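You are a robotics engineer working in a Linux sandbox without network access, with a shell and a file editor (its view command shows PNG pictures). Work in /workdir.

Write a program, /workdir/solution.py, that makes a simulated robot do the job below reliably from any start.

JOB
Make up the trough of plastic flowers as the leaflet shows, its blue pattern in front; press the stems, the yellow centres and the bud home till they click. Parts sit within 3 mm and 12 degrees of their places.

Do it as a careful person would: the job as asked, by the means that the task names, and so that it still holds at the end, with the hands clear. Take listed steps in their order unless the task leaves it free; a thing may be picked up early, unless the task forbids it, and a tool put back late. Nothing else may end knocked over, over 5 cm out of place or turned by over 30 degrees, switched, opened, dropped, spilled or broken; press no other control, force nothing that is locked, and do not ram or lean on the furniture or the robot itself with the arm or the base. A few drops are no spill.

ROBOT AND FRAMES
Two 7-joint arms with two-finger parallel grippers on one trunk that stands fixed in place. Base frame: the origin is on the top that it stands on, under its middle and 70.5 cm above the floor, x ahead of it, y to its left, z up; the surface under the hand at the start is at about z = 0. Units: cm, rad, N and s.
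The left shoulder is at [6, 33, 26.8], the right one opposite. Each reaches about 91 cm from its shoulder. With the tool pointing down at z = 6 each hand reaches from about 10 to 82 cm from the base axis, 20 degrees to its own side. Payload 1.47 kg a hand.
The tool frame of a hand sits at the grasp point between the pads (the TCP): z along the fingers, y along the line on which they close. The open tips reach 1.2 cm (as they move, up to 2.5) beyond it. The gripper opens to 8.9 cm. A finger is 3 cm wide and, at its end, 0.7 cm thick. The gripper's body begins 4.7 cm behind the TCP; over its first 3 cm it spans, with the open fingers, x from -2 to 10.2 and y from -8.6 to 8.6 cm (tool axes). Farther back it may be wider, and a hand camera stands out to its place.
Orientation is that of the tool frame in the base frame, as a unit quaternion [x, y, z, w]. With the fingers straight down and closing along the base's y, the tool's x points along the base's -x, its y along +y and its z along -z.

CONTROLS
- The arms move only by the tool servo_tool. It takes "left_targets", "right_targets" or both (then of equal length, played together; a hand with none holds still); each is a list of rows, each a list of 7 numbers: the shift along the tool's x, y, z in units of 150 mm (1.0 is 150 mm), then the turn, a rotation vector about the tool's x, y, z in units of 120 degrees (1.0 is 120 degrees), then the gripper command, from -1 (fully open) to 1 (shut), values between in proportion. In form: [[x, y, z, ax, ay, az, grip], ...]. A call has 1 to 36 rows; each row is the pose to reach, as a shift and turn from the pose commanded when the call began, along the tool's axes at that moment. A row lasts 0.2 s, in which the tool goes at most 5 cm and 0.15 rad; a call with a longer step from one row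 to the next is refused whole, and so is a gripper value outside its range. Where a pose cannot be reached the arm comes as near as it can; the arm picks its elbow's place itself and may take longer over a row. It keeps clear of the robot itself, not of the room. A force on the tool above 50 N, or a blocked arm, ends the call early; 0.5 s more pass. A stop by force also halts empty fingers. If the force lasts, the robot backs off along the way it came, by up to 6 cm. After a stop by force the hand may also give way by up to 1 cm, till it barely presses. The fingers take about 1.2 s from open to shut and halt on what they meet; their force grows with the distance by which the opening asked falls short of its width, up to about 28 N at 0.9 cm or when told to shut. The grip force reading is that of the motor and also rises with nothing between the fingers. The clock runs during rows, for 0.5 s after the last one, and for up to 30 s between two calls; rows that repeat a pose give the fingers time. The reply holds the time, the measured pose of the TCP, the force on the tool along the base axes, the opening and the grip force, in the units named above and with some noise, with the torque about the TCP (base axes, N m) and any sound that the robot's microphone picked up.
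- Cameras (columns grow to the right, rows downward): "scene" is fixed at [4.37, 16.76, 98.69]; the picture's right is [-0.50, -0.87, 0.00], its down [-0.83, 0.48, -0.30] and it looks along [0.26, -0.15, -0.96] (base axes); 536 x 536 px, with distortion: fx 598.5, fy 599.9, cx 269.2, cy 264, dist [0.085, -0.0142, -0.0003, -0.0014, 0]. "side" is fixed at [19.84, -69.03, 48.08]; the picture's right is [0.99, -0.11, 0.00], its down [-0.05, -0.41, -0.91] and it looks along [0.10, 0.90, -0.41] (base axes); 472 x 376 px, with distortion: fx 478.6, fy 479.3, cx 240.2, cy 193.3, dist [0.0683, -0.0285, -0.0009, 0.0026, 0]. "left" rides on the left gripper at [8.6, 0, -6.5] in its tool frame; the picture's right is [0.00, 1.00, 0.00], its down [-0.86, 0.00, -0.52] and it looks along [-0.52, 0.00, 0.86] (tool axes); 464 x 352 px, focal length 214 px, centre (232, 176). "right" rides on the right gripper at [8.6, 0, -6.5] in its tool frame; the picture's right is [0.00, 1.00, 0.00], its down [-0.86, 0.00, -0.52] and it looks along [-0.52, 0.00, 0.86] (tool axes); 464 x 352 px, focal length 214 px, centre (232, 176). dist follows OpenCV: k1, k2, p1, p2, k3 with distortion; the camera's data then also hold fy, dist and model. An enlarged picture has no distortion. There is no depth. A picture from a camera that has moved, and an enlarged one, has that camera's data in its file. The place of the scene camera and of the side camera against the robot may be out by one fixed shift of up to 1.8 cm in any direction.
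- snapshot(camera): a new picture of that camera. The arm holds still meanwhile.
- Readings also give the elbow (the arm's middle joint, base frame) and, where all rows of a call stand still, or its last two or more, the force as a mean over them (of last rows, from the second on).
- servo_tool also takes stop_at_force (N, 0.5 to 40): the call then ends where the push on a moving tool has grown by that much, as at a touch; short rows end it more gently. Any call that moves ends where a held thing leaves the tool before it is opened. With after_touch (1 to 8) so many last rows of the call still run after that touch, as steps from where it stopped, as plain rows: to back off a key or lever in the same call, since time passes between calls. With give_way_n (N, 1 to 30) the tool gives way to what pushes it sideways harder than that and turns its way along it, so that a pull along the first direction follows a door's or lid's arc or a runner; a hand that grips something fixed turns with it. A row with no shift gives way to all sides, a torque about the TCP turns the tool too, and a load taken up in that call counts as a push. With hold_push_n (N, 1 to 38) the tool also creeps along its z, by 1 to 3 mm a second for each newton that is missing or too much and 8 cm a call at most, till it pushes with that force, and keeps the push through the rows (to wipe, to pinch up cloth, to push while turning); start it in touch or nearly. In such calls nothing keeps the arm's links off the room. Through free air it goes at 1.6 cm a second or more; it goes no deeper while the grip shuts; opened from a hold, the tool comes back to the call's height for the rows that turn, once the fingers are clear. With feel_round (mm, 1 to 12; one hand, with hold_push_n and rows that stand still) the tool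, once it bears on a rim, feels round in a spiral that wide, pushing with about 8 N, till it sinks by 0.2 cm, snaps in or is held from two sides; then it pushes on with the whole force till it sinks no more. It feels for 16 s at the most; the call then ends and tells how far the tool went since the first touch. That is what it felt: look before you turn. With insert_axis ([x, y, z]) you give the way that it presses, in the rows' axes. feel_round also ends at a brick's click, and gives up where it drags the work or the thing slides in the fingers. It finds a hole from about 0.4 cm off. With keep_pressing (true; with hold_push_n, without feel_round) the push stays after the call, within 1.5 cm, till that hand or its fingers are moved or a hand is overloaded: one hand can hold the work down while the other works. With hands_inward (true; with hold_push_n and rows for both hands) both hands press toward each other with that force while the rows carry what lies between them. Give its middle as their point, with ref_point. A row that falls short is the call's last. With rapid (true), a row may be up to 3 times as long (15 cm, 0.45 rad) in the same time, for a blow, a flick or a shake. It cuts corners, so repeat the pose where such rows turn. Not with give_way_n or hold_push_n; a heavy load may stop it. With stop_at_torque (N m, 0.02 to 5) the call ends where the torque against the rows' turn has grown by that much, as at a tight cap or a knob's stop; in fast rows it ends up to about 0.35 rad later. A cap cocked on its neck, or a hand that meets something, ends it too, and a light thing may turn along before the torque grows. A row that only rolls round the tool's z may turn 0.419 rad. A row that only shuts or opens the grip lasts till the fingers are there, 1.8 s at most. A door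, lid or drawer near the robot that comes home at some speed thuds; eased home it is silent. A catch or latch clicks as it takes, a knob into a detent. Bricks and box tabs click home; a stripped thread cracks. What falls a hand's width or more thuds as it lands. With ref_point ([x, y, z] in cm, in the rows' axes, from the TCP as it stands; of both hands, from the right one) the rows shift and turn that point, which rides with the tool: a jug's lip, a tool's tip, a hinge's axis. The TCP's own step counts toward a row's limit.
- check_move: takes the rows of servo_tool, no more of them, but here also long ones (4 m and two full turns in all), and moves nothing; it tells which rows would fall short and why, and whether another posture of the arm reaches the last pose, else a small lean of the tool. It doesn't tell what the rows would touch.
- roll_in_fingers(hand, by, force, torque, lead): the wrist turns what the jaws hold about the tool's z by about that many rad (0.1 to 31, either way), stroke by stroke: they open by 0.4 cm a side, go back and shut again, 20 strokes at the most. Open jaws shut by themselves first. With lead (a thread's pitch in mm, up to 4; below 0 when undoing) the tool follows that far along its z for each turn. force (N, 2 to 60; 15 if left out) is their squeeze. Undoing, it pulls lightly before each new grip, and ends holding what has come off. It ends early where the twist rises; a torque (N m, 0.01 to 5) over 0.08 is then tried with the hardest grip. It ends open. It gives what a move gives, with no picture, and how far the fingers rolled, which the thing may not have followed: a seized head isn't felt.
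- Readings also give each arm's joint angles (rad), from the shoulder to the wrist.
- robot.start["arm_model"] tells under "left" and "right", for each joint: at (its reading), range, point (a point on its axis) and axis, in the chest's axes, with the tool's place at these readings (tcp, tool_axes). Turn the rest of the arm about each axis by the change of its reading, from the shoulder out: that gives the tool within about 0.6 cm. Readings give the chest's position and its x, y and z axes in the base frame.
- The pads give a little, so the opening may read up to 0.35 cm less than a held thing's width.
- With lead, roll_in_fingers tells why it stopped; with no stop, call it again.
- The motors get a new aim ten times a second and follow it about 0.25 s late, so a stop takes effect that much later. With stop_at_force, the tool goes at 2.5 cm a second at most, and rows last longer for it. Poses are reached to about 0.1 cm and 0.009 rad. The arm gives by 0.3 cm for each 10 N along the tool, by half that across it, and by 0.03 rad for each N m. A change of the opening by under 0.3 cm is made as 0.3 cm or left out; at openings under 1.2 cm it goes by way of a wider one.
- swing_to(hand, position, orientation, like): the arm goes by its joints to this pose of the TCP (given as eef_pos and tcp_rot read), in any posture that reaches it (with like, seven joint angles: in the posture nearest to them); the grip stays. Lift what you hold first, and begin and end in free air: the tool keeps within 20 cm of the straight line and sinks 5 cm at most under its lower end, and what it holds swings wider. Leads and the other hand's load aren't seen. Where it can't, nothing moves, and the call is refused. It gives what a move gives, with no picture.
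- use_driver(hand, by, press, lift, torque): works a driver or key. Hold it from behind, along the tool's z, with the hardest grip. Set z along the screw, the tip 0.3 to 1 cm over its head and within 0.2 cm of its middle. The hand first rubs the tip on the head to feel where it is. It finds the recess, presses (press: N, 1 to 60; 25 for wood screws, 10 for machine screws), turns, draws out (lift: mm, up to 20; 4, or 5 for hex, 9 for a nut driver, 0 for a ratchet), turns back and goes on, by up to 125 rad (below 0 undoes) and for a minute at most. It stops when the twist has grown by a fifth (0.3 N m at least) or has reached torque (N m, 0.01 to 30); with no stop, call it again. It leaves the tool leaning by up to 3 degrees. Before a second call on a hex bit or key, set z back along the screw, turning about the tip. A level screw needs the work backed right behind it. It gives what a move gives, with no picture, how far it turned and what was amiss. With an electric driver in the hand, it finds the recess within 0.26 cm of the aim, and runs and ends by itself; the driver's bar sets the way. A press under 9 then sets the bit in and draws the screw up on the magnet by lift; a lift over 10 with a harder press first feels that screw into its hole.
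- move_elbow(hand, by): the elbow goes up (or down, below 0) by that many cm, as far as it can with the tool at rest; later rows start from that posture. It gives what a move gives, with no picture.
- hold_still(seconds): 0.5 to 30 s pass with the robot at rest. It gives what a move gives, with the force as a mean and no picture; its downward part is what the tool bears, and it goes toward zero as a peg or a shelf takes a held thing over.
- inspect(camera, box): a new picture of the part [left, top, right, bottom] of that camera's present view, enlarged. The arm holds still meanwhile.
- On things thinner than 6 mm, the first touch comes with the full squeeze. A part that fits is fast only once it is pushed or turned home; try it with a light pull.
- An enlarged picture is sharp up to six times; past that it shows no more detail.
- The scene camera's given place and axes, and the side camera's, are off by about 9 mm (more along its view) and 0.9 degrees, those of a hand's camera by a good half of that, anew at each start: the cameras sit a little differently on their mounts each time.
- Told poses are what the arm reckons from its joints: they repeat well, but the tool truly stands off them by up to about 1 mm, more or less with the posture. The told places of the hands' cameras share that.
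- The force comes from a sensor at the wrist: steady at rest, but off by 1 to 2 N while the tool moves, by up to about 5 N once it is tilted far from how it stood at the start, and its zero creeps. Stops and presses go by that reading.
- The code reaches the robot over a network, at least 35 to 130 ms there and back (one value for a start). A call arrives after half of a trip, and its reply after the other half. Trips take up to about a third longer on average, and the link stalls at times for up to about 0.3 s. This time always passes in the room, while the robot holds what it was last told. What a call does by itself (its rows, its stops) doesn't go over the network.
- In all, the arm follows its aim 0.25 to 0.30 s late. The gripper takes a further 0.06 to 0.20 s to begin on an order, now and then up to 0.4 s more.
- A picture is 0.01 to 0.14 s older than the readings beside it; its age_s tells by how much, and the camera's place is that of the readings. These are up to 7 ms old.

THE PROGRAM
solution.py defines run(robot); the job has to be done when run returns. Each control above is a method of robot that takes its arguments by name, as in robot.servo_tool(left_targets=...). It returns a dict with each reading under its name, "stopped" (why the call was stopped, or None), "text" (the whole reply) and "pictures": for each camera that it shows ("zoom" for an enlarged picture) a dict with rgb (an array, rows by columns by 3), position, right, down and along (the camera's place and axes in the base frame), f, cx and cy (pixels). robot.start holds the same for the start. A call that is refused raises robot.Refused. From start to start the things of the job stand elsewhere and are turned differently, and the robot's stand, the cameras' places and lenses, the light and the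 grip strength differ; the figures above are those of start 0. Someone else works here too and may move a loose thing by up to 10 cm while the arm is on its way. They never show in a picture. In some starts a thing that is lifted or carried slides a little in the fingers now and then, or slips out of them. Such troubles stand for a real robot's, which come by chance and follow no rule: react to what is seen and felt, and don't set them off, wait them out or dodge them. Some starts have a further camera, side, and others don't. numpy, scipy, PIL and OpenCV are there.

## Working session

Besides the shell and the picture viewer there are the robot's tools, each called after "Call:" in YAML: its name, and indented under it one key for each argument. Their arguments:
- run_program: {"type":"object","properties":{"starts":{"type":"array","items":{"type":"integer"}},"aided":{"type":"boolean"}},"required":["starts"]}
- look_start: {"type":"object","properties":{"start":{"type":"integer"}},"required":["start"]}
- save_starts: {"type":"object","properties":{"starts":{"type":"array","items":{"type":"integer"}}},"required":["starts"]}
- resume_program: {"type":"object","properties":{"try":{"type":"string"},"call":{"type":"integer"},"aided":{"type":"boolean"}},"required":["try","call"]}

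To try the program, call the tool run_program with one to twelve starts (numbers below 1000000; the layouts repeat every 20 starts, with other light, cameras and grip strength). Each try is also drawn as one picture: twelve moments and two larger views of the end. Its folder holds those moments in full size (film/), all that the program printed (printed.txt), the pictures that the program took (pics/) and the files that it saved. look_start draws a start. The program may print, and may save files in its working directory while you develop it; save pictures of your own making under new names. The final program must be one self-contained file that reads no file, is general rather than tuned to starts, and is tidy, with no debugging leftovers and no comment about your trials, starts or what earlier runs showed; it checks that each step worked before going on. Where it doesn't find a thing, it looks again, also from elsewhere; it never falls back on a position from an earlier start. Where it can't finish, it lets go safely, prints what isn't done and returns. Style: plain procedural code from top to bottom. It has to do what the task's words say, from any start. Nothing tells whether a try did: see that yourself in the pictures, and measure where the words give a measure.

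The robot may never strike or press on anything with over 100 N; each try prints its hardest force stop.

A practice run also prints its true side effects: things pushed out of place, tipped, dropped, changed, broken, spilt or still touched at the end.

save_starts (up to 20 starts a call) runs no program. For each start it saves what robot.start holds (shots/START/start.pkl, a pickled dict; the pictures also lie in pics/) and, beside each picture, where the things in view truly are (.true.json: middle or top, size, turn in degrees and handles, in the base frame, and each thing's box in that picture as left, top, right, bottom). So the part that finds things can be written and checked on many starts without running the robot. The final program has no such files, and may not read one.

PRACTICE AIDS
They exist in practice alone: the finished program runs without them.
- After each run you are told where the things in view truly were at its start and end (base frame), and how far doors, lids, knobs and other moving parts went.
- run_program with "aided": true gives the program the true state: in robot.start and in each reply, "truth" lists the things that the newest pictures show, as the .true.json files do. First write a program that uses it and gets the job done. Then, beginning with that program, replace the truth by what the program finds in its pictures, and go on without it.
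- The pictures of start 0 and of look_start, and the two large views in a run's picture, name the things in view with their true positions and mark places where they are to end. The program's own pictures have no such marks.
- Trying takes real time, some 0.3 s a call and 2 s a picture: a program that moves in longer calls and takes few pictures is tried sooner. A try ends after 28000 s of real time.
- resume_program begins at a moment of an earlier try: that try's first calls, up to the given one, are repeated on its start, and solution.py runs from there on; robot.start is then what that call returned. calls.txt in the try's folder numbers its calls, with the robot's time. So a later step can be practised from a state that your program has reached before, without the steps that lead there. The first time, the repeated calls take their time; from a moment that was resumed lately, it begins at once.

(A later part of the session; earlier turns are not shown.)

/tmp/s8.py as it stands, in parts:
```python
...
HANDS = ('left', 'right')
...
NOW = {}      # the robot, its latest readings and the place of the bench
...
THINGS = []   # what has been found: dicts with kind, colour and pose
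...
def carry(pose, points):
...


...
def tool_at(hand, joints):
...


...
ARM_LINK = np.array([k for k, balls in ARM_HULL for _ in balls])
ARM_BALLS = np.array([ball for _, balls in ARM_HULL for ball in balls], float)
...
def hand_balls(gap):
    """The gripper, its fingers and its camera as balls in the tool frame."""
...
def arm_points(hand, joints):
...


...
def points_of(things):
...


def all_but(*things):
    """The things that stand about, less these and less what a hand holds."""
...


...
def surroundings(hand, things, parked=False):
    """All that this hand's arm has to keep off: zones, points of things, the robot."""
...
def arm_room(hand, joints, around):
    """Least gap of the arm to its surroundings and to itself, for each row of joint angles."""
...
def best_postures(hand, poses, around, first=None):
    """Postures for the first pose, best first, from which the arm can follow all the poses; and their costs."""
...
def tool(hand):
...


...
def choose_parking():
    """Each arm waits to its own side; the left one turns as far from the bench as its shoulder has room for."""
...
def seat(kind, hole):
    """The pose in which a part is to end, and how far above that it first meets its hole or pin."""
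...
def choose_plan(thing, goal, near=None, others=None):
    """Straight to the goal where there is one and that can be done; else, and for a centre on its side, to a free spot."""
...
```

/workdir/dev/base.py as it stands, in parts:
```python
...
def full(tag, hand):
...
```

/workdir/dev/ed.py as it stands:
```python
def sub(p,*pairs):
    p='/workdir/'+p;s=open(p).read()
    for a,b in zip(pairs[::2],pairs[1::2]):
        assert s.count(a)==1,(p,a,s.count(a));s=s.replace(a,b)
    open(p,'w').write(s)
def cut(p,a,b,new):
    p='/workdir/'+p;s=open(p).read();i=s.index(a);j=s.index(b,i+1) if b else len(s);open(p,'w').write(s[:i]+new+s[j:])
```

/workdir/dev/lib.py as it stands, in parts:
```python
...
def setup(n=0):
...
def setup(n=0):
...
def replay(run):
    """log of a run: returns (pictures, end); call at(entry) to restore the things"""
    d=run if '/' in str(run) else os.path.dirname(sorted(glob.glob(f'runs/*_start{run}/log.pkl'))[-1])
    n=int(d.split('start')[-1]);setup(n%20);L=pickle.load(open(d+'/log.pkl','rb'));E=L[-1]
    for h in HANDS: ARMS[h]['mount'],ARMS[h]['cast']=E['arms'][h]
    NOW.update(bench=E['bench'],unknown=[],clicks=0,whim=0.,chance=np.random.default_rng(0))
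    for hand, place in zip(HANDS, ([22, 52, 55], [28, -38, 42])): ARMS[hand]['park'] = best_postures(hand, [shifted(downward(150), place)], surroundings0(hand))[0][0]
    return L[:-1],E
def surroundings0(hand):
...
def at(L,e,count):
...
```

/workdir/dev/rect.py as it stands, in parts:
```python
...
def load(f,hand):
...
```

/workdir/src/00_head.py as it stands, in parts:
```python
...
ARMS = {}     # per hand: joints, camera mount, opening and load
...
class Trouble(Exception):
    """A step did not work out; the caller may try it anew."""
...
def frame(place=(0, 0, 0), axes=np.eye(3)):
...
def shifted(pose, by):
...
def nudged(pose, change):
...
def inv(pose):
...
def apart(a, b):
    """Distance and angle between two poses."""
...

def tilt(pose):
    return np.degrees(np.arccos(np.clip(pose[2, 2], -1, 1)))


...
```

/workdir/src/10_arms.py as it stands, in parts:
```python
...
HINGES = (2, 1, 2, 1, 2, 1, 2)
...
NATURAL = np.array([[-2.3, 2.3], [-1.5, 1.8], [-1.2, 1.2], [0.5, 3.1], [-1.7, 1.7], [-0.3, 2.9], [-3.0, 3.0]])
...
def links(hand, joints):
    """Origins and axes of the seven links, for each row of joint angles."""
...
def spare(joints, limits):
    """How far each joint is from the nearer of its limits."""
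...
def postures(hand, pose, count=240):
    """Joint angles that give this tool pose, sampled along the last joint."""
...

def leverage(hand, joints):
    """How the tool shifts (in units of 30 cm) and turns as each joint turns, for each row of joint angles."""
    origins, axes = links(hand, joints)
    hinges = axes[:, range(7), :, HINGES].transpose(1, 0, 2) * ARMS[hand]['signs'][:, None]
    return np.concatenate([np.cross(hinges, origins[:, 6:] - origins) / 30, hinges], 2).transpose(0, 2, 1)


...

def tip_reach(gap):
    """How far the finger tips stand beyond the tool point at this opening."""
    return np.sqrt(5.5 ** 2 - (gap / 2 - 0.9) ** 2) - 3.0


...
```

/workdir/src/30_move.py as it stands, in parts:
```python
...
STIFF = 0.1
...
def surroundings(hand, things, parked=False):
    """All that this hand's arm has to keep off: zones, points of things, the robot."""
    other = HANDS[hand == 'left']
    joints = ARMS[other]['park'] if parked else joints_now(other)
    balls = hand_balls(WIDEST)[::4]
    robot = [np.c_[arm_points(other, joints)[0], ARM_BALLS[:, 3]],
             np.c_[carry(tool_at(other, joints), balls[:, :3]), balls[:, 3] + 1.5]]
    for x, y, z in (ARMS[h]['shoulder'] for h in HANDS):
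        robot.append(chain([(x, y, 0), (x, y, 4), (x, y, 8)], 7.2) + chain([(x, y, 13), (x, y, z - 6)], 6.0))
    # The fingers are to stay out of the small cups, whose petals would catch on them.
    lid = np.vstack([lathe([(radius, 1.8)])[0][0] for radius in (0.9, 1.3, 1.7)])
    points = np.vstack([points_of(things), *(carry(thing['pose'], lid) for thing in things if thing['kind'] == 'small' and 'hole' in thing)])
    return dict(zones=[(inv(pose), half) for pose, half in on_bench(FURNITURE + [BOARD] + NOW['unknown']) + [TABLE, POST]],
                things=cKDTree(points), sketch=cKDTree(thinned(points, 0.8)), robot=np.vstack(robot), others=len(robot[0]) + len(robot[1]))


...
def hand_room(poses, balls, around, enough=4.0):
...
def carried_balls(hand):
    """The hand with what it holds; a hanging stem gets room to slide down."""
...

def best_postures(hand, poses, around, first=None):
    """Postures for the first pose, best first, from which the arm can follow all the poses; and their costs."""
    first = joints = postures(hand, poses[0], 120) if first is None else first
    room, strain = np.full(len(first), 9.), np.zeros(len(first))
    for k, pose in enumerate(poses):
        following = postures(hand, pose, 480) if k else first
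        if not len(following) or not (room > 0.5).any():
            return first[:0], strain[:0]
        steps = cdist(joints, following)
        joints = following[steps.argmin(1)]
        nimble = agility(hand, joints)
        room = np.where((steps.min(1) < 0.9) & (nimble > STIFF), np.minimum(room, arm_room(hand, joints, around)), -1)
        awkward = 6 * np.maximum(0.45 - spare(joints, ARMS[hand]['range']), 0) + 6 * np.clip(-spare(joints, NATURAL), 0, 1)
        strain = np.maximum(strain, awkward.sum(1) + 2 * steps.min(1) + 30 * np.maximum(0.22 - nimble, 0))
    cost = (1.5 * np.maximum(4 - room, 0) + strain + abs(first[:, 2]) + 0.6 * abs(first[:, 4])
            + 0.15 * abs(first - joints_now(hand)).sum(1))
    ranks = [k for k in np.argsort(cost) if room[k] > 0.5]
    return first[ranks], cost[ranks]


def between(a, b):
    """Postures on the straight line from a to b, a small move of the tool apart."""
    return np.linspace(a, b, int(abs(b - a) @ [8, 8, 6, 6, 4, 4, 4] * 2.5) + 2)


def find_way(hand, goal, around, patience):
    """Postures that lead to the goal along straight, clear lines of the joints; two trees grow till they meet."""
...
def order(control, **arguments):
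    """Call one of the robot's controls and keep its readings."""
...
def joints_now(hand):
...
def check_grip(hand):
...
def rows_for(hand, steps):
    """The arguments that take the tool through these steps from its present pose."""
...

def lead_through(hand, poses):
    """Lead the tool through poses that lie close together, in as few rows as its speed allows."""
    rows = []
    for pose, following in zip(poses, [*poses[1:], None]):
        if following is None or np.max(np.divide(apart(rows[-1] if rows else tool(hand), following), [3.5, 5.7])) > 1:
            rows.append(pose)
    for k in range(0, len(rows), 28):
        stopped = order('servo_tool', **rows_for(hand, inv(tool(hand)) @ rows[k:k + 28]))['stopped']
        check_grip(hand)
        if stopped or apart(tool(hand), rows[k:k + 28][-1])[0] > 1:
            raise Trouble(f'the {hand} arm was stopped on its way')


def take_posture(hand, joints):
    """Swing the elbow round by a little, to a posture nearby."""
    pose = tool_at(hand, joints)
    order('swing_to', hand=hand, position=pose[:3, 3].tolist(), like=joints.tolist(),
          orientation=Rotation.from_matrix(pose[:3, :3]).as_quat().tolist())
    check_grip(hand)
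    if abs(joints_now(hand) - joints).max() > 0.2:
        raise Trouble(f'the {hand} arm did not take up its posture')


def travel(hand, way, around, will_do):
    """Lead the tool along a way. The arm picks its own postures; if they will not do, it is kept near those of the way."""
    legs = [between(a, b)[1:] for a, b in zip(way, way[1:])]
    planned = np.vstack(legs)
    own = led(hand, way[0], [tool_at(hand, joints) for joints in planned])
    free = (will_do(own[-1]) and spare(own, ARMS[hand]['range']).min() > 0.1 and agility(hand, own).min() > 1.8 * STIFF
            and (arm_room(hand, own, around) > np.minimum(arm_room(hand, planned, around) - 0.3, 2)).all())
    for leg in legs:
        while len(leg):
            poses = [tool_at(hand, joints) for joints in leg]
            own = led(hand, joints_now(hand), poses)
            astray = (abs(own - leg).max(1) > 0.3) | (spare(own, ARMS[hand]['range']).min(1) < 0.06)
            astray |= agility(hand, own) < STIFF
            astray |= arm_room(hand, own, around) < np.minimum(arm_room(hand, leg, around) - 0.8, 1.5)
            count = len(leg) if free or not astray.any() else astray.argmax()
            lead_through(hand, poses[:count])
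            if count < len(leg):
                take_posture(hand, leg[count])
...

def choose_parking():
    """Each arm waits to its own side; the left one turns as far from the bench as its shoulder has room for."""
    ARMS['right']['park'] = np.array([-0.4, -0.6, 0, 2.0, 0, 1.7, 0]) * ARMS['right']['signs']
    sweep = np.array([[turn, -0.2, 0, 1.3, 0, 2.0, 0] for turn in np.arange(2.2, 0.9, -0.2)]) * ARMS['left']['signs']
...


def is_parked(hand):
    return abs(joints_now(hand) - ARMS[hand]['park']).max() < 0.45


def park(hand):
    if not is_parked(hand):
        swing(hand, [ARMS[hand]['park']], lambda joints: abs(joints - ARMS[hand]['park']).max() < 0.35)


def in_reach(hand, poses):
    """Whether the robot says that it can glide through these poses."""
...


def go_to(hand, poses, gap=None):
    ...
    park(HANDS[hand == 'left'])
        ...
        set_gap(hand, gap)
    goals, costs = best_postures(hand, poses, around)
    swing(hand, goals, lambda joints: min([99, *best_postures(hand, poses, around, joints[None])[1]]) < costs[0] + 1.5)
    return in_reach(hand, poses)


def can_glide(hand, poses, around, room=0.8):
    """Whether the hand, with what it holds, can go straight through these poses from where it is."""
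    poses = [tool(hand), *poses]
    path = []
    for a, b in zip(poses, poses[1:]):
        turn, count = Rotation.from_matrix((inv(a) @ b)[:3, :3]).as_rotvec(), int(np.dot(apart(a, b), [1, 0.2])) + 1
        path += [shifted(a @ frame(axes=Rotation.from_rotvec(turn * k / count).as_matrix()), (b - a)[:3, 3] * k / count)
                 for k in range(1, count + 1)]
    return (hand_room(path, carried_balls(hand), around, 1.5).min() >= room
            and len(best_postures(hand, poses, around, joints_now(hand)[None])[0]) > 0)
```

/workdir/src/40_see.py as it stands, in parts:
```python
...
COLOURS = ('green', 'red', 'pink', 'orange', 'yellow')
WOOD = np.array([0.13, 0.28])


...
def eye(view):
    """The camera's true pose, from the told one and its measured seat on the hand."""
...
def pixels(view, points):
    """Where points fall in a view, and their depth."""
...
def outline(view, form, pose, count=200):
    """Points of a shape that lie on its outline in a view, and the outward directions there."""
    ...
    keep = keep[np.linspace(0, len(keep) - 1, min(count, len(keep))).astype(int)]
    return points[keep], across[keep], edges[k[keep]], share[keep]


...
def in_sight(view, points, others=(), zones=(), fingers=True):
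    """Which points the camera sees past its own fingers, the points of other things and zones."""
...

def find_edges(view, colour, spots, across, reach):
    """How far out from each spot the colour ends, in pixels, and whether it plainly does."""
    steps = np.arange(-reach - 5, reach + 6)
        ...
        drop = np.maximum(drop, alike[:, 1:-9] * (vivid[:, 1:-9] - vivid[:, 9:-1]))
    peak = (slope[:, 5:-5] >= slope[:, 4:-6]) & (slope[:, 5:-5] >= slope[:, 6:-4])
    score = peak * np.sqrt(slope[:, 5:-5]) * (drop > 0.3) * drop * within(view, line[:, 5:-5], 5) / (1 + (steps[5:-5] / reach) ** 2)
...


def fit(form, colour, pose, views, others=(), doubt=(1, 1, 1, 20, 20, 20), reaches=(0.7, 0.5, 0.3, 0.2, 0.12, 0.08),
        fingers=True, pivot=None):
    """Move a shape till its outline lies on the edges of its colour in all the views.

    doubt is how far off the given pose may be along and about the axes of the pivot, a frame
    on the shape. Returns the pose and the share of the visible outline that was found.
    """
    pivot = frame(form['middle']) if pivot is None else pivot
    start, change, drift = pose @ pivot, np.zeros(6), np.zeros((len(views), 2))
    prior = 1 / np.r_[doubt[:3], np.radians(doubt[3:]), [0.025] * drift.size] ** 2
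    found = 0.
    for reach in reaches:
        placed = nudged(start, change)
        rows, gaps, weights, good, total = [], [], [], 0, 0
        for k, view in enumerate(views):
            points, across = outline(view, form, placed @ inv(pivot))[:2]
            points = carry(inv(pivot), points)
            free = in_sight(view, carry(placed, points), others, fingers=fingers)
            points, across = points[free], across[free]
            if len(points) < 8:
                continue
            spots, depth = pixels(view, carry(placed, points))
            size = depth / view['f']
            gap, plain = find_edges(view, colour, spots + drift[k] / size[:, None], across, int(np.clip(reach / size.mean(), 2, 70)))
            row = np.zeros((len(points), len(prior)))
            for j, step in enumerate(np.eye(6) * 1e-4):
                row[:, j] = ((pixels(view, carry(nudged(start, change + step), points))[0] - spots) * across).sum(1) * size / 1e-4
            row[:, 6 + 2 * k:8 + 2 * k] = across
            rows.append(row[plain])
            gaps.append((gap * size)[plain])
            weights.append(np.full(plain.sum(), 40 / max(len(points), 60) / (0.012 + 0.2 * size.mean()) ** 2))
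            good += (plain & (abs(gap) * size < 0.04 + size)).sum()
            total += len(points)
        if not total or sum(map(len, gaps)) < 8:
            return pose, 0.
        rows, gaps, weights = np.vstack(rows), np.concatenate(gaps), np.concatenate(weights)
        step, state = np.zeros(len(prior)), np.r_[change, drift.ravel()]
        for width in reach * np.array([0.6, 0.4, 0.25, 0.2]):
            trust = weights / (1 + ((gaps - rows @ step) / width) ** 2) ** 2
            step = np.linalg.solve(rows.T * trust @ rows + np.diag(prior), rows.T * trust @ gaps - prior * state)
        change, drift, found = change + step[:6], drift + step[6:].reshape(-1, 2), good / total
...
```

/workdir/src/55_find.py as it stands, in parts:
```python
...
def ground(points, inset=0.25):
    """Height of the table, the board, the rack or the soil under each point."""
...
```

```bash
cd /workdir; export OMP_NUM_THREADS=1 OPENBLAS_NUM_THREADS=1; cat > dev/guard.py <<'E'
exec(open('dev/lib.py').read())
import re
setup(2);D=pickle.load(open('runs/029_start42/guard.pkl','rb'))
for d in D:
    m=re.search(r'\(row (\d+): ([^;]*); short by ([\d.]+)',d['text'])
    if not m: print('none',d['text'][:60]);continue
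    k=int(m[1])-1;NOW['read']=dict(NOW['read'],**{'left_joint angles':d['left']})
    q=d['q'][k];P=tool_at('right',q);b=hand_balls(8.9)
    own=np.vstack([np.c_[arm_points('right',q)[0],ARM_BALLS[:,3]],np.c_[carry(P,b[:,:3]),b[:,3]]])
    a=surroundings('right',[]);R=a['robot'];g=cdist(own[:,:3],R[:,:3])-own[:,3:]-R[:,3];g[:sum(ARM_LINK<4),a['others']:]=99
    i,j=np.unravel_index(g.argmin(),g.shape)
    print(m[2][19:],m[3],f'gap {g.min():.1f}','own',f'L{ARM_LINK[i]}' if i<len(ARM_LINK) else b[i-len(ARM_LINK)].round(1),'other',f'L{ARM_LINK[j]}' if j<len(ARM_LINK) else 'base',R[j].round(0),'tcp',P[:3,3].round(0))
E
python dev/guard.py
```

```text
Traceback (most recent call last):
  File "/workdir/dev/guard.py", line 10, in <module>
    a=surroundings('right',[]);R=a['robot'];g=cdist(own[:,:3],R[:,:3])-own[:,3:]-R[:,3];g[:sum(ARM_LINK<4),a['others']:]=99
  File "30_move", line 50, in surroundings
KeyError: 'unknown'
```

```bash
cd /workdir; export OMP_NUM_THREADS=1 OPENBLAS_NUM_THREADS=1; sed -i "s/^setup(2);/setup(2);NOW['unknown']=[];/" dev/guard.py; python dev/guard.py
```

```text
the robot's body 0.4 gap -0.4 own L5 other L1 [14. 34. 31.  6.] tcp [24. 31.  7.]
the other arm 0.6 gap 1.4 own [ 8.9  0.  -7.   2.3] other L1 [14. 34. 31.  6.] tcp [24. 25. 24.]
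the other arm 0.7 gap -0.4 own L5 other L1 [14. 34. 36.  6.] tcp [19. 24. 13.]
the other arm 1.6 gap -0.6 own [ 0.6  7.2 -4.8  1.3] other L1 [14. 34. 36.  6.] tcp [18. 21. 32.]
the other arm 0.4 gap 0.6 own [ 8.9  0.  -7.   2.3] other L1 [14. 34. 31.  6.] tcp [23. 26. 23.]
the other arm 0.7 gap 0.4 own [ 0.6  7.2 -4.8  1.3] other L1 [14. 34. 31.  6.] tcp [21. 25. 25.]
the other arm 4.6 gap -3.1 own [ 0.2  7.3 -5.8  1.3] other L1 [14. 34. 31.  6.] tcp [16. 25. 23.]
the other arm 0.4 gap -0.1 own [ 0.6  7.2 -4.8  1.3] other L1 [14. 34. 36.  6.] tcp [21. 25. 33.]
the other arm 0.8 gap 0.1 own [ 0.6  7.2 -4.8  1.3] other L1 [14. 34. 36.  6.] tcp [21. 25. 28.]
the other arm 1.6 gap 0.1 own [ 8.9  0.  -7.   2.3] other L1 [10. 32. 38.  6.] tcp [25. 27. 33.]
the other arm 0.4 gap 1.7 own [ 8.9  0.  -7.   2.3] other L1 [14. 34. 31.  6.] tcp [23. 25. 24.]
the other arm 1.1 gap -1.0 own [ 0.6  7.2 -4.8  1.3] other L1 [14. 34. 36.  6.] tcp [20. 24. 30.]
the other arm 3.3 gap -0.7 own [ 8.9  0.  -7.   2.3] other L1 [14. 34. 36.  6.] tcp [23. 27. 26.]
the other arm 1.8 gap 0.1 own [ 8.9  0.  -7.   2.3] other L1 [14. 34. 36.  6.] tcp [27. 27. 28.]
the other arm 0.7 gap -0.7 own [ 0.6  7.2 -4.8  1.3] other L1 [14. 34. 36.  6.] tcp [19. 22. 30.]
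the robot's body 0.6 gap -0.0 own [  0.    1.5 -13.    4. ] other L1 [14. 35. 27.  6.] tcp [15. 25. 15.]
d 3.1 gap 2.3 own [ 8.9  0.  -7.   2.3] other L1 [14. 35. 27.  6.] tcp [21. 27. 15.]
d 3.1 gap 17.1 own [ 0.6  7.2 -4.8  1.3] other L1 [14. 34. 36.  6.] tcp [31.  8. 31.]
the robot's body 0.8 gap 0.6 own [ 8.9  0.  -7.   2.3] other base [ 6. 33. 21.  6.] tcp [17. 29. 10.]
the other arm 0.5 gap -0.1 own [  0.    1.5 -13.    4. ] other L1 [14. 35. 27.  6.] tcp [16. 28. 14.]
d 1.2 gap 9.4 own [ 0.2  7.3 -5.8  1.3] other L1 [14. 34. 31.  6.] tcp [20. 12. 24.]
the robot's body 0.4 gap -0.2 own [ 0.6  7.2 -4.8  1.3] other base [ 6. 33. 17.  6.] tcp [13. 22. 12.]
d 1.3 gap 12.2 own [ 0.6  7.2 -4.8  1.3] other L1 [14. 34. 36.  6.] tcp [28. 12. 30.]
the robot's body 0.4 gap 0.9 own [1.2 4.8 0.8 0.4] other base [ 6. 33.  4.  7.] tcp [17. 29.  3.]
d 0.8 gap 7.6 own [ 8.9  0.  -7.   2.3] other L1 [14. 35. 27.  6.] tcp [28. 25. 15.]
d 0.9 gap 0.5 own [ 8.9  0.  -7.   2.3] other base [ 6. 33. 21.  6.] tcp [18. 30. 11.]
the robot's body 0.5 gap 0.4 own [1.2 4.8 0.8 0.4] other base [ 6. 33.  8.  7.] tcp [16. 27. 11.]
d 0.7 gap 1.0 own [ 0.6  7.2 -4.8  1.3] other L1 [14. 35. 27.  6.] tcp [22. 26. 23.]
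the other arm 1.0 gap -0.3 own [ 8.9  0.  -7.   2.3] other L1 [14. 34. 36.  6.] tcp [24. 22. 31.]
the other arm 3.8 gap -1.8 own L5 other L1 [14. 35. 27.  6.] tcp [22. 34.  2.]
the other arm 0.5 gap -0.5 own L5 other L1 [14. 34. 36.  6.] tcp [21. 26.  8.]
d 1.3 gap 11.4 own [ 0.2  7.3 -5.8  1.3] other L1 [ 7. 30. 40.  6.] tcp [ 6.  8. 24.]
the other arm 0.6 gap -1.8 own L5 other L1 [14. 34. 31.  6.] tcp [19. 28.  3.]
the other arm 4.0 gap -1.7 own [ 8.9  0.  -7.   2.3] other L1 [14. 34. 36.  6.] tcp [22. 21. 27.]
the other arm 0.5 gap -0.3 own [  0.   -1.5 -13.    4. ] other L1 [14. 34. 36.  6.] tcp [25. 34. 22.]
the other arm 3.2 gap -1.1 own [ 8.9  0.  -7.   2.3] other L1 [14. 34. 36.  6.] tcp [25. 24. 26.]
the other arm 0.9 gap 1.2 own [ 8.9  0.  -7.   2.3] other L1 [10. 32. 38.  6.] tcp [17. 16. 29.]
the robot's body 0.6 gap 0.6 own [ 8.9  0.  -7.   2.3] other base [ 6. 33.  8.  7.] tcp [19. 23.  6.]
the other arm 0.5 gap 0.5 own [ 8.9  0.  -7.   2.3] other base [ 6. 33. 21.  6.] tcp [18. 20. 12.]
d 3.7 gap 5.0 own [ 8.9  0.  -7.   2.3] other L1 [14. 34. 31.  6.] tcp [31. 29. 24.]
the robot's body 0.9 gap -0.4 own [ 8.9  0.  -7.   2.3] other base [ 6. 33.  8.  7.] tcp [18. 21.  5.]
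the other arm 0.6 gap 0.8 own [ 8.9  0.  -7.   2.3] other L1 [14. 34. 36.  6.] tcp [24. 19. 27.]
the robot's body 0.7 gap -0.6 own [ 0.6 -7.2 -4.8  1.3] other base [ 6. 33.  8.  7.] tcp [18. 24.  6.]
the other arm 1.0 gap 0.4 own L5 other L1 [14. 34. 36.  6.] tcp [19. 24. 16.]
the robot's body 0.7 gap -0.8 own L5 other L1 [14. 34. 31.  6.] tcp [20. 27.  4.]
the other arm 0.8 gap -0.4 own L5 other L1 [14. 34. 36.  6.] tcp [19. 25. 12.]
the other arm 0.8 gap -1.9 own L5 other L1 [14. 34. 31.  6.] tcp [21. 29.  4.]
the other arm 0.6 gap -1.3 own L5 other L1 [14. 34. 31.  6.] tcp [23. 33.  5.]
the other arm 1.0 gap -0.4 own L5 other L1 [14. 34. 36.  6.] tcp [18. 24. 10.]
the other arm 0.4 gap -0.9 own L5 other L1 [14. 34. 36.  6.] tcp [23. 28. 13.]
the other arm 0.5 gap 0.3 own [ 0.2 -7.3 -5.8  1.3] other L1 [14. 34. 31.  6.] tcp [21. 24. 23.]
the other arm 0.5 gap 1.1 own [ 0.6 -7.2 -4.8  1.3] other L1 [14. 34. 36.  6.] tcp [24. 22. 32.]
the other arm 1.0 gap 0.2 own L5 other L1 [14. 34. 36.  6.] tcp [22. 27. 16.]
the other arm 4.0 gap -2.0 own L5 other L1 [14. 34. 36.  6.] tcp [17. 25. 12.]
the other arm 0.5 gap -0.5 own L5 other L2 [ 7. 29. 47.  6.] tcp [12. 20. 23.]
the other arm 0.6 gap 0.2 own [ 0.6 -7.2 -4.8  1.3] other L1 [10. 32. 38.  6.] tcp [18. 21. 33.]
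the other arm 0.8 gap 0.7 own [-4.2  0.  -9.   2.3] other L1 [14. 34. 36.  6.] tcp [20. 24. 30.]
the other arm 0.7 gap 0.1 own [ -4.2   0.  -11.3   2.3] other L1 [14. 34. 31.  6.] tcp [17. 23. 20.]
the other arm 0.8 gap -1.8 own L5 other L1 [14. 34. 36.  6.] tcp [22. 30. 11.]
the other arm 0.7 gap -0.3 own L5 other L1 [14. 34. 36.  6.] tcp [20. 25. 13.]
d 0.8 gap 5.2 own [-0.6  7.2 -4.8  1.3] other L1 [14. 34. 36.  6.] tcp [31. 27. 33.]
the other arm 0.7 gap 0.2 own [ -4.2   0.  -11.3   2.3] other L1 [14. 34. 31.  6.] tcp [18. 24. 19.]
the other arm 0.9 gap 0.7 own L5 other L2 [ 7. 29. 47.  6.] tcp [15. 21. 23.]
d 3.4 gap 4.2 own [-0.2  7.3 -5.8  1.3] other L1 [14. 35. 27.  6.] tcp [30. 30. 17.]
the other arm 0.4 gap 0.6 own L5 other L1 [14. 34. 36.  6.] tcp [18. 23. 14.]
the other arm 0.5 gap -0.6 own L5 other L1 [14. 34. 36.  6.] tcp [22. 29. 15.]
the other arm 2.3 gap 0.6 own [-0.2  7.3 -5.8  1.3] other L1 [14. 35. 27.  6.] tcp [25. 33. 15.]
the other arm 0.4 gap 1.1 own [-4.2  0.  -9.   2.3] other L1 [14. 34. 36.  6.] tcp [19. 22. 27.]
the other arm 1.3 gap 0.1 own [-0.6  7.2 -4.8  1.3] other L1 [10. 32. 38.  6.] tcp [19. 25. 34.]
the other arm 3.0 gap -1.1 own [-0.6  7.2 -4.8  1.3] other L1 [10. 32. 38.  6.] tcp [22. 28. 35.]
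the other arm 0.5 gap -0.7 own [-4.2  0.  -9.   2.3] other L1 [14. 35. 27.  6.] tcp [18. 29. 16.]
the other arm 0.7 gap -0.7 own [-0.6 -7.2 -4.8  1.3] other L1 [14. 35. 27.  6.] tcp [14. 22. 21.]
d 3.1 gap 2.8 own [-4.2  0.  -9.   2.3] other L1 [14. 34. 36.  6.] tcp [24. 27. 23.]
the robot's body 0.4 gap 1.2 own [-1.2 -4.8  0.8  0.4] other base [ 6. 33.  4.  7.] tcp [16. 27.  5.]
d 4.8 gap 8.0 own [-4.2  0.  -9.   2.3] other L1 [14. 35. 27.  6.] tcp [29. 28. 16.]
the other arm 0.6 gap -0.8 own L5 other L1 [14. 35. 27.  6.] tcp [16. 32.  7.]
the other arm 0.4 gap -1.8 own L4 other L1 [14. 35. 27.  6.] tcp [16. 37.  1.]
d 4.2 gap 2.1 own [-4.2  0.  -9.   2.3] other L1 [14. 35. 27.  6.] tcp [24. 31. 16.]
d 1.1 gap 4.3 own [-1.2 -4.8  0.8  0.4] other L1 [14. 34. 31.  6.] tcp [25. 26. 32.]
d 2.2 gap 2.7 own [-1.2 -4.8  0.5  0.4] other L1 [14. 34. 36.  6.] tcp [23. 25. 33.]
the other arm 0.4 gap -0.4 own [ -4.2   0.  -11.3   2.3] other L1 [14. 35. 27.  6.] tcp [17. 30. 10.]
the robot's body 0.7 gap 0.2 own [-0.6 -7.2 -4.8  1.3] other base [ 6. 33. 17.  6.] tcp [12. 23. 14.]
d 2.3 gap 7.4 own [-0.6 -7.2 -4.8  1.3] other L1 [14. 35. 27.  6.] tcp [22. 18. 22.]
the other arm 0.9 gap -1.0 own [ -4.2   0.  -11.3   2.3] other L1 [14. 34. 31.  6.] tcp [17. 29. 17.]
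```

```bash
cd /workdir; export OMP_NUM_THREADS=1 OPENBLAS_NUM_THREADS=1; python - <<'E'
exec(open('dev/ed.py').read())
cut('dev/lib.py',"    for hand, place in zip(HANDS, ([22, 52, 55]","    return L[:-1],E","    NOW['barred']=set();choose_parking()\n")
E
cat > dev/x.py <<'E'
exec(open('dev/lib.py').read())
L,E=replay('runs/028_start42')
for e in E['views']:
    if abs(e['time']-2268)<1 or abs(e['time']-2437)<1:
        vs=at(L,e,2);t=min((t for t in THINGS if t['kind']=='centre'),key=lambda t:np.linalg.norm(t['pose']-e['old']));t['pose']=e['pose']
        p=choose_plan(t,seat('centre',2)[0],'left');P=p['way'][0];print(p['hand'],p['cost'],P.round(2),[w[:3,3] for w in p['way']],p['hold']['open'],p['hold']['grasp'].round(2),tool('left').round(2))
        b=hand_balls(p['hold']['open']);pts=carry(P,b[:,:3])
        for o in all_but(t):
            d=cKDTree(points_of([o])).query(pts)[0]-b[:,3]
            if d.min()<2: print(o['kind'],d.min(),b[d.argmin()])
        d=pts[:,2]-b[:,3]-ground(pts);print('ground',d.min(),b[d.argmin()])
        q=best_postures('left',[P],surroundings('left',all_but(t)))[0][0];ap=arm_points('left',q)[0];print(q,(ap[:,2]-ARM_BALLS[:,3]).min(),arm_room('left',q[None],surroundings('left',all_but(t))))
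E
python dev/x.py; awk '$2>2262 && $2<2282' runs/028_start42/calls.txt; ls runs/028_start42/film | head -20
```

```text
left 57.63411896801318 [[ 0.06 -0.96  0.28 26.11]
 [-0.96 -0.13 -0.24 30.49]
 [ 0.27 -0.26 -0.93  4.1 ]
 [ 0.    0.    0.    1.  ]] [array([26.113, 30.494,  4.105]), array([26.113, 30.494,  5.105]), array([26.113, 31.93 ,  9.894])] 2.3001501239044 [[ 0.26 -0.   -0.97 -0.04]
 [ 0.   -1.    0.   -0.  ]
 [-0.97 -0.   -0.26  2.63]
 [ 0.    0.    0.    1.  ]] [[ 0.   -0.95  0.31 23.13]
 [-0.84 -0.17 -0.51 30.77]
 [ 0.54 -0.26 -0.8  12.18]
 [ 0.    0.    0.    1.  ]]
trough 0.2651008759646343 [ 1.15  -1.5    2.134  0.36 ]
large 1.5898549415003669 [ 8.9  0.  -7.   2.3]
ground 0.24987148165858575 [-1.15   1.5    2.134  0.36 ]
[ 0.938 -0.528 -0.841  2.997  2.376 -0.254  2.496] 14.062916244370294 [1.261]
left 57.42314161856458 [[ 0.06 -0.96  0.28 26.12]
 [-0.96 -0.13 -0.24 30.5 ]
 [ 0.27 -0.26 -0.93  4.1 ]
 [ 0.    0.    0.    1.  ]] [array([26.123, 30.505,  4.104]), array([26.123, 30.505,  5.104]), array([26.123, 31.941,  9.893])] 2.3001501239044 [[ 0.26 -0.   -0.97 -0.04]
 [ 0.   -1.    0.   -0.  ]
 [-0.97 -0.   -0.26  2.63]
 [ 0.    0.    0.    1.  ]] [[ 0.02 -0.95  0.31 23.14]
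 [-0.85 -0.18 -0.49 30.65]
 [ 0.52 -0.26 -0.82 12.13]
 [ 0.    0.    0.    1.  ]]
trough 0.2837544271129596 [ 1.15  -1.5    2.134  0.36 ]
large 1.5668768728822213 [ 8.9  0.  -7.   2.3]
ground 0.24962242716868455 [-1.15   1.5    2.134  0.36 ]
[ 0.935 -0.525 -0.836  2.996  2.38  -0.252  2.496] 14.065285750883769 [1.25]
1526 2262.1 s check_move
1527 2263.6 s servo_tool
1528 2264.6 s hold_still
1529 2264.7 s inspect
1530 2265.7 s servo_tool
1531 2266.7 s hold_still
1532 2266.8 s inspect
1533 2267.7 s servo_tool
1534 2269.0 s check_move
1535 2271.6 s servo_tool
1536 2274.7 s servo_tool
1537 2276.3 s servo_tool
1538 2278.1 s servo_tool
1539 2280.6 s servo_tool
00_0s.png
01_82s.png
02_171s.png
03_330s.png
04_505s.png
05_866s.png
06_1067s.png
07_1456s.png
08_1791s.png
09_2445s.png
10_2863s.png
11_3191s.png
```

```bash
cd /workdir; export OMP_NUM_THREADS=1 OPENBLAS_NUM_THREADS=1; python - <<'E'
exec(open('dev/ed.py').read())
# ---- arms
cut('src/10_arms.py',"def leverage(","def tip_reach(",'''def leverage(origins, axes):
    """How the tool shifts (in units of 30 cm) and turns as each joint turns."""
    hinges = axes[:, range(7), :, HINGES].transpose(1, 0, 2)
    return np.concatenate([np.cross(hinges, origins[:, 6:] - origins) / 30, hinges], 2).transpose(0, 2, 1)


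def agility(hand, joints):
    """About 0.3 in a handy posture; near 0 where the tool can hardly move in some direction."""
    return np.linalg.svd(leverage(*links(hand, joints)), compute_uv=False)[:, -1]


def led(hand, joints, poses):
    """The postures that the arm takes up, from each of these, as its tool is led through poses close together.

    It turns its joints as little as it can.
    """
    joints, found = np.atleast_2d(joints), []
    for pose in poses:
        for _ in range(2):
            origins, axes = links(hand, joints)
            miss = np.c_[(pose[:3, 3] - origins[:, 6]) / 30, np.cross(axes[:, 6], pose[:3, :3], axisa=1, axisb=0).sum(1) / 2]
            lever = leverage(origins, axes)
            pull = np.linalg.solve(lever @ lever.transpose(0, 2, 1) + 1e-4 * np.eye(6), miss[..., None])
            joints = joints + (lever * pull).sum(1) * ARMS[hand]['signs']
        found.append(joints)
    return np.array(found)


''')
sub('src/00_head.py','def tilt(pose):','''def straight(a, b, pace):
    """Poses on the straight way from a to b, at most pace cm, or five times as many degrees, apart."""
    turn, count = Rotation.from_matrix((inv(a) @ b)[:3, :3]).as_rotvec(), int(np.dot(apart(a, b), [1, 0.2]) / pace) + 1
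    return [shifted(nudged(a, np.r_[0, 0, 0, turn * share]), (b - a)[:3, 3] * share) for share in np.linspace(0, 1, count + 1)[1:]]


def tilt(pose):''')
# ---- moves
sub('src/30_move.py',"np.c_[arm_points(other, joints)[0], ARM_BALLS[:, 3]],","np.c_[arm_points(other, joints)[0], ARM_BALLS[:, 3] + 0.6],")
cut('src/30_move.py',"def best_postures(","def between(",'''def best_postures(hand, poses, around, first=None):
    """Postures for the first pose, best first, from which the arm can glide through all the poses; and their costs."""
    first = joints = postures(hand, poses[0], 120) if first is None else first
    usual = abs(first[:, 2]) + 0.6 * abs(first[:, 4]) + 0.15 * abs(first - joints_now(hand)).sum(1)
    cost = usual
    for k, pose in enumerate(poses):
        if not len(first):
            break
        if k:
            joints = led(hand, joints, straight(poses[k - 1], pose, 6))[-1]
        nimble, room, slack = agility(hand, joints), arm_room(hand, joints, around), spare(joints, ARMS[hand]['range'])
        awkward = 6 * np.maximum(0.45 - slack, 0) + 6 * np.clip(-spare(joints, NATURAL), 0, 1)
        cost = np.maximum(cost, usual + awkward.sum(1) + 30 * np.maximum(0.22 - nimble, 0) + 1.5 * (4 - room))
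        good = (nimble > STIFF) & (room > 0.5) & (slack.min(1) > 0.05)
        good &= np.linalg.norm(links(hand, joints)[0][:, 6] - pose[:3, 3], axis=1) < 0.6
        ranks = [n for n in np.argsort(cost) if good[n]][:80]
        first, joints, usual, cost = first[ranks], joints[ranks], usual[ranks], cost[ranks]
    return first, cost


''')
cut('src/30_move.py',"def lead_through(","def choose_parking(",'''def lead_through(hand, poses):
    """Lead the tool through poses that lie close together, in as few rows as its speed allows; returns whether it got there."""
    rows = []
    for pose, following in zip(poses, [*poses[1:], None]):
        if following is None or np.max(np.divide(apart(rows[-1] if rows else tool(hand), following), [3.5, 5.7])) > 1:
            rows.append(pose)
    for k in range(0, len(rows), 28):
        stopped = order('servo_tool', **rows_for(hand, inv(tool(hand)) @ rows[k:k + 28]))['stopped']
        check_grip(hand)
        if stopped:
            raise Trouble(f'the {hand} arm was stopped on its way')
        if np.dot(apart(tool(hand), rows[k:k + 28][-1]), [1, 0.2]) > 1:
            return False
    return True


def take_posture(hand, joints):
    """Swing the elbow round to a posture nearby; returns whether the arm stands so now."""
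    pose = tool_at(hand, joints)
    order('swing_to', hand=hand, position=pose[:3, 3].tolist(), like=joints.tolist(),
          orientation=Rotation.from_matrix(pose[:3, :3]).as_quat().tolist())
    check_grip(hand)
    return np.linalg.norm(np.ptp(links(hand, [joints, joints_now(hand)])[0], axis=0), axis=1).max() < 4


def travel(hand, way, around, will_do):
    """Lead the tool along a way; returns whether it got to the end.

    The arm picks its own postures. If they will not do, it is brought back to those of the way
    now and then; that cannot be done while its upper arm stands straight up.
    """
    legs = [between(a, b)[1:] for a, b in zip(way, way[1:])]
    while legs:
        planned = np.vstack(legs)
        poses = [tool_at(hand, joints) for joints in planned]
        own = led(hand, joints_now(hand), poses)[:, 0]
        astray = (spare(own, ARMS[hand]['range']).min(1) < 0.06) | (agility(hand, own) < np.minimum(0.7 * agility(hand, planned), 2 * STIFF))
        astray |= arm_room(hand, own, around) < np.minimum(arm_room(hand, planned, around) - 0.5, 1.5)
        if astray.any() or not will_do(own[-1]):
            astray |= (abs(own - planned).max(1) > 0.3) & (abs(planned[:, 1]) > 0.1)
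        count = np.append(astray[:len(legs[0])], True).argmax()
        if not lead_through(hand, poses[:count]) or count < len(legs[0]) and not take_posture(hand, planned[count]):
            return False
        legs = [leg for leg in (legs[0][count + 1:], *legs[1:]) if len(leg)]
    return will_do(joints_now(hand)) or take_posture(hand, way[-1])


def swing(hand, goals, will_do):
    """Go through free air to the first of these postures that there is a way to, or to another that will do as well."""
    around = surroundings(hand, all_but())
    for patience, goal in product((250, 600, 2000), goals[:32:8]):
        way = find_way(hand, goal, around, patience)
        if way and travel(hand, way, around, will_do):
            return
    raise Trouble(f'there is no free way for the {hand} arm')


''')
cut('src/30_move.py',"def is_parked(","def in_reach(",'''def is_parked(hand):
    return apart(tool(hand), tool_at(hand, ARMS[hand]['park']))[0] < 3


def park(hand):
    if not is_parked(hand):
        swing(hand, [ARMS[hand]['park']], lambda joints: abs(joints - ARMS[hand]['park']).max() < (0.15 if hand == 'left' else 0.6))


''')
cut('src/30_move.py',"    goals, costs = best_postures(hand, poses, around)\n",None,'''    goals, costs = best_postures(hand, poses, around)
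    if not len(goals):
        return False

    def cost(joints):
        return min([np.inf, *best_postures(hand, poses, around, joints[None])[1]])

    swing(hand, goals, lambda joints: cost(joints) < costs[0] + 1.5)
    return cost(joints_now(hand)) < np.inf and in_reach(hand, poses)


def can_glide(hand, poses, around, room=0.8):
    """Whether the hand, with what it holds, can go straight through these poses from where it is."""
    poses = [tool(hand), *poses]
    path = [pose for a, b in zip(poses, poses[1:]) for pose in straight(a, b, 1)]
    return (hand_room(path, carried_balls(hand), around, 1.5).min() >= room
            and len(best_postures(hand, poses, around, joints_now(hand)[None])[0]) > 0)
''')
# ---- seeing
sub('src/40_see.py','''def find_edges(view, colour, spots, across, reach):
    """How far out from each spot the colour ends, in pixels, and whether it plainly does."""''','''def find_edges(view, colour, spots, across, reach, any_edge):
    """How far out from each spot the colour ends, in pixels, and whether it plainly does.

    With any_edge, a sharp change of shade counts too, though for less.
    """''',
"    peak = (slope","    drop = np.maximum(drop, 0.35 * any_edge * (slope[:, 5:-5] > SHARP))\n    peak = (slope",
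"WOOD = np.array([0.13, 0.28])","WOOD = np.array([0.13, 0.28])\nSHARP = 0.15")
cut('src/40_see.py',"def fit(form",None,'''def fit(form, colour, pose, views, others=(), doubt=(1, 1, 1, 20, 20, 20), reaches=(0.7, 0.5, 0.3, 0.2, 0.12, 0.08),
        fingers=True, pivot=None, stretch=1e-4, any_edge=False):
    """Move a shape till its outline lies on the edges of its colour in all the views.

    doubt is how far off the given pose may be along and about the axes of the pivot, a frame on the shape,
    and stretch how far off its size may be. Returns the pose and the share of the visible outline that was found.
    """
    pivot = frame(form['middle']) if pivot is None else pivot
    start, change, drift = pose @ pivot, np.zeros(7), np.zeros((len(views), 2))
    prior = 1 / np.r_[doubt[:3], np.radians(doubt[3:]), stretch, [0.025] * drift.size] ** 2

    def placed(by):
        return nudged(start, by[:6]) @ np.diag([*[1 + by[6]] * 3, 1]) @ inv(pivot)

    found = 0.
    for reach in reaches:
        rows, gaps, weights, good, total = [], [], [], 0, 0
        now, varied = placed(change), [placed(change + step) for step in np.eye(7) * 1e-4]
        for k, view in enumerate(views):
            points, across = outline(view, form, now)
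            free = in_sight(view, carry(now, points), others, fingers=fingers)
            points, across = points[free], across[free]
            if len(points) < 8:
                continue
            spots, depth = pixels(view, carry(now, points))
            size = depth / view['f']
            gap, plain = find_edges(view, colour, spots + drift[k] / size[:, None], across, int(np.clip(reach / size.mean(), 2, 70)), any_edge)
            row = np.zeros((len(points), len(prior)))
            for j, other in enumerate(varied):
                row[:, j] = ((pixels(view, carry(other, points))[0] - spots) * across).sum(1) * size / 1e-4
            row[:, 7 + 2 * k:9 + 2 * k] = across
            rows.append(row[plain])
            gaps.append((gap * size)[plain])
            weights.append(np.full(plain.sum(), 40 / max(len(points), 60) / (0.012 + 0.2 * size.mean()) ** 2))
            good += (plain & (abs(gap) * size < 0.04 + size)).sum()
            total += len(points)
        if not total or sum(map(len, gaps)) < 8:
            return pose, 0.
        rows, gaps, weights = np.vstack(rows), np.concatenate(gaps), np.concatenate(weights)
        step, state = np.zeros(len(prior)), np.r_[change, drift.ravel()]
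        for width in reach * np.array([0.6, 0.4, 0.25, 0.2]):
            trust = weights / (1 + ((gaps - rows @ step) / width) ** 2) ** 2
            step = np.linalg.solve(rows.T * trust @ rows + np.diag(prior), rows.T * trust @ gaps - prior * state)
        change, drift, found = change + step[:7], drift + step[7:].reshape(-1, 2), good / total
    return nudged(start, change[:6]) @ inv(pivot), found
''')
sub('src/40_see.py',"    return points[keep], across[keep], edges[k[keep]], share[keep]","    return points[keep], across[keep]")
E
cat dev/r4.py; ls runs/02[0-8]*/log.pkl
```

```text
exec(open('/workdir/dev/lib.py').read())
ims=[]
for st in (20,23,25,26):
    L,E=replay(st);seen=set()
    for e in E['views']:
        if not e['tag'].startswith('grasp-'+sys.argv[1]) or e['n'] in seen: continue
        seen.add(e['n'])
        first=[x for x in E['views'] if x['tag'].startswith('grasp-') and x['time']<=e['time'] and x['load'][L[x['n']-1]['hand']] and np.allclose(x['load'][L[x['n']-1]['hand']]['pose'],e['load'][L[e['n']-1]['hand']]['pose'])][0]
        v=at(L,e,1)[0];h=v['hand'];ld=ARMS[h]['load'];taken=first['old'];kind=ld['kind']
        res=[]
        for sq in (1.05,1,.95,.9,.85,.8):
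            form=dict(SHAPES[kind],points=carry(inv(taken)@frame(axes=np.diag([1,sq,1]))@taken,SHAPES[kind]['points']))
            vs=[in_tool(blind_to(v,[t for t in all_but() if t['colour']==ld['colour']]))]
            p,s=fit(form,ld['colour'],taken,vs,doubt=(0.1,0.1,0.1,3,3,10))
            res.append((s,sq,p,form))
        s,sq,p,form=max(res,key=lambda r:r[0])
        print(st,round(e['time']),f"gap {v['gap']} F {NOW['read'][h+'_grasp_force']} w {ld['width']:.2f}",np.array([r[0] for r in res]).round(2),'best',sq,(p-taken)[:3,3].round(2),np.degrees(Rotation.from_matrix(p[:3,:3]@taken[:3,:3].T).as_rotvec()).round(0))
        ims.append(draw(vs[0],res[1][3],res[1][2],text=f'{st} {e["time"]:.0f}'))
sheet(ims[:16],4)
runs/020_start20/log.pkl
runs/020_start22/log.pkl
runs/020_start23/log.pkl
runs/020_start25/log.pkl
runs/022_start20/log.pkl
runs/022_start23/log.pkl
runs/022_start25/log.pkl
runs/022_start26/log.pkl
runs/023_start20/log.pkl
runs/023_start23/log.pkl
runs/023_start25/log.pkl
runs/023_start26/log.pkl
runs/028_start40/log.pkl
runs/028_start42/log.pkl
runs/028_start43/log.pkl
runs/028_start48/log.pkl
```

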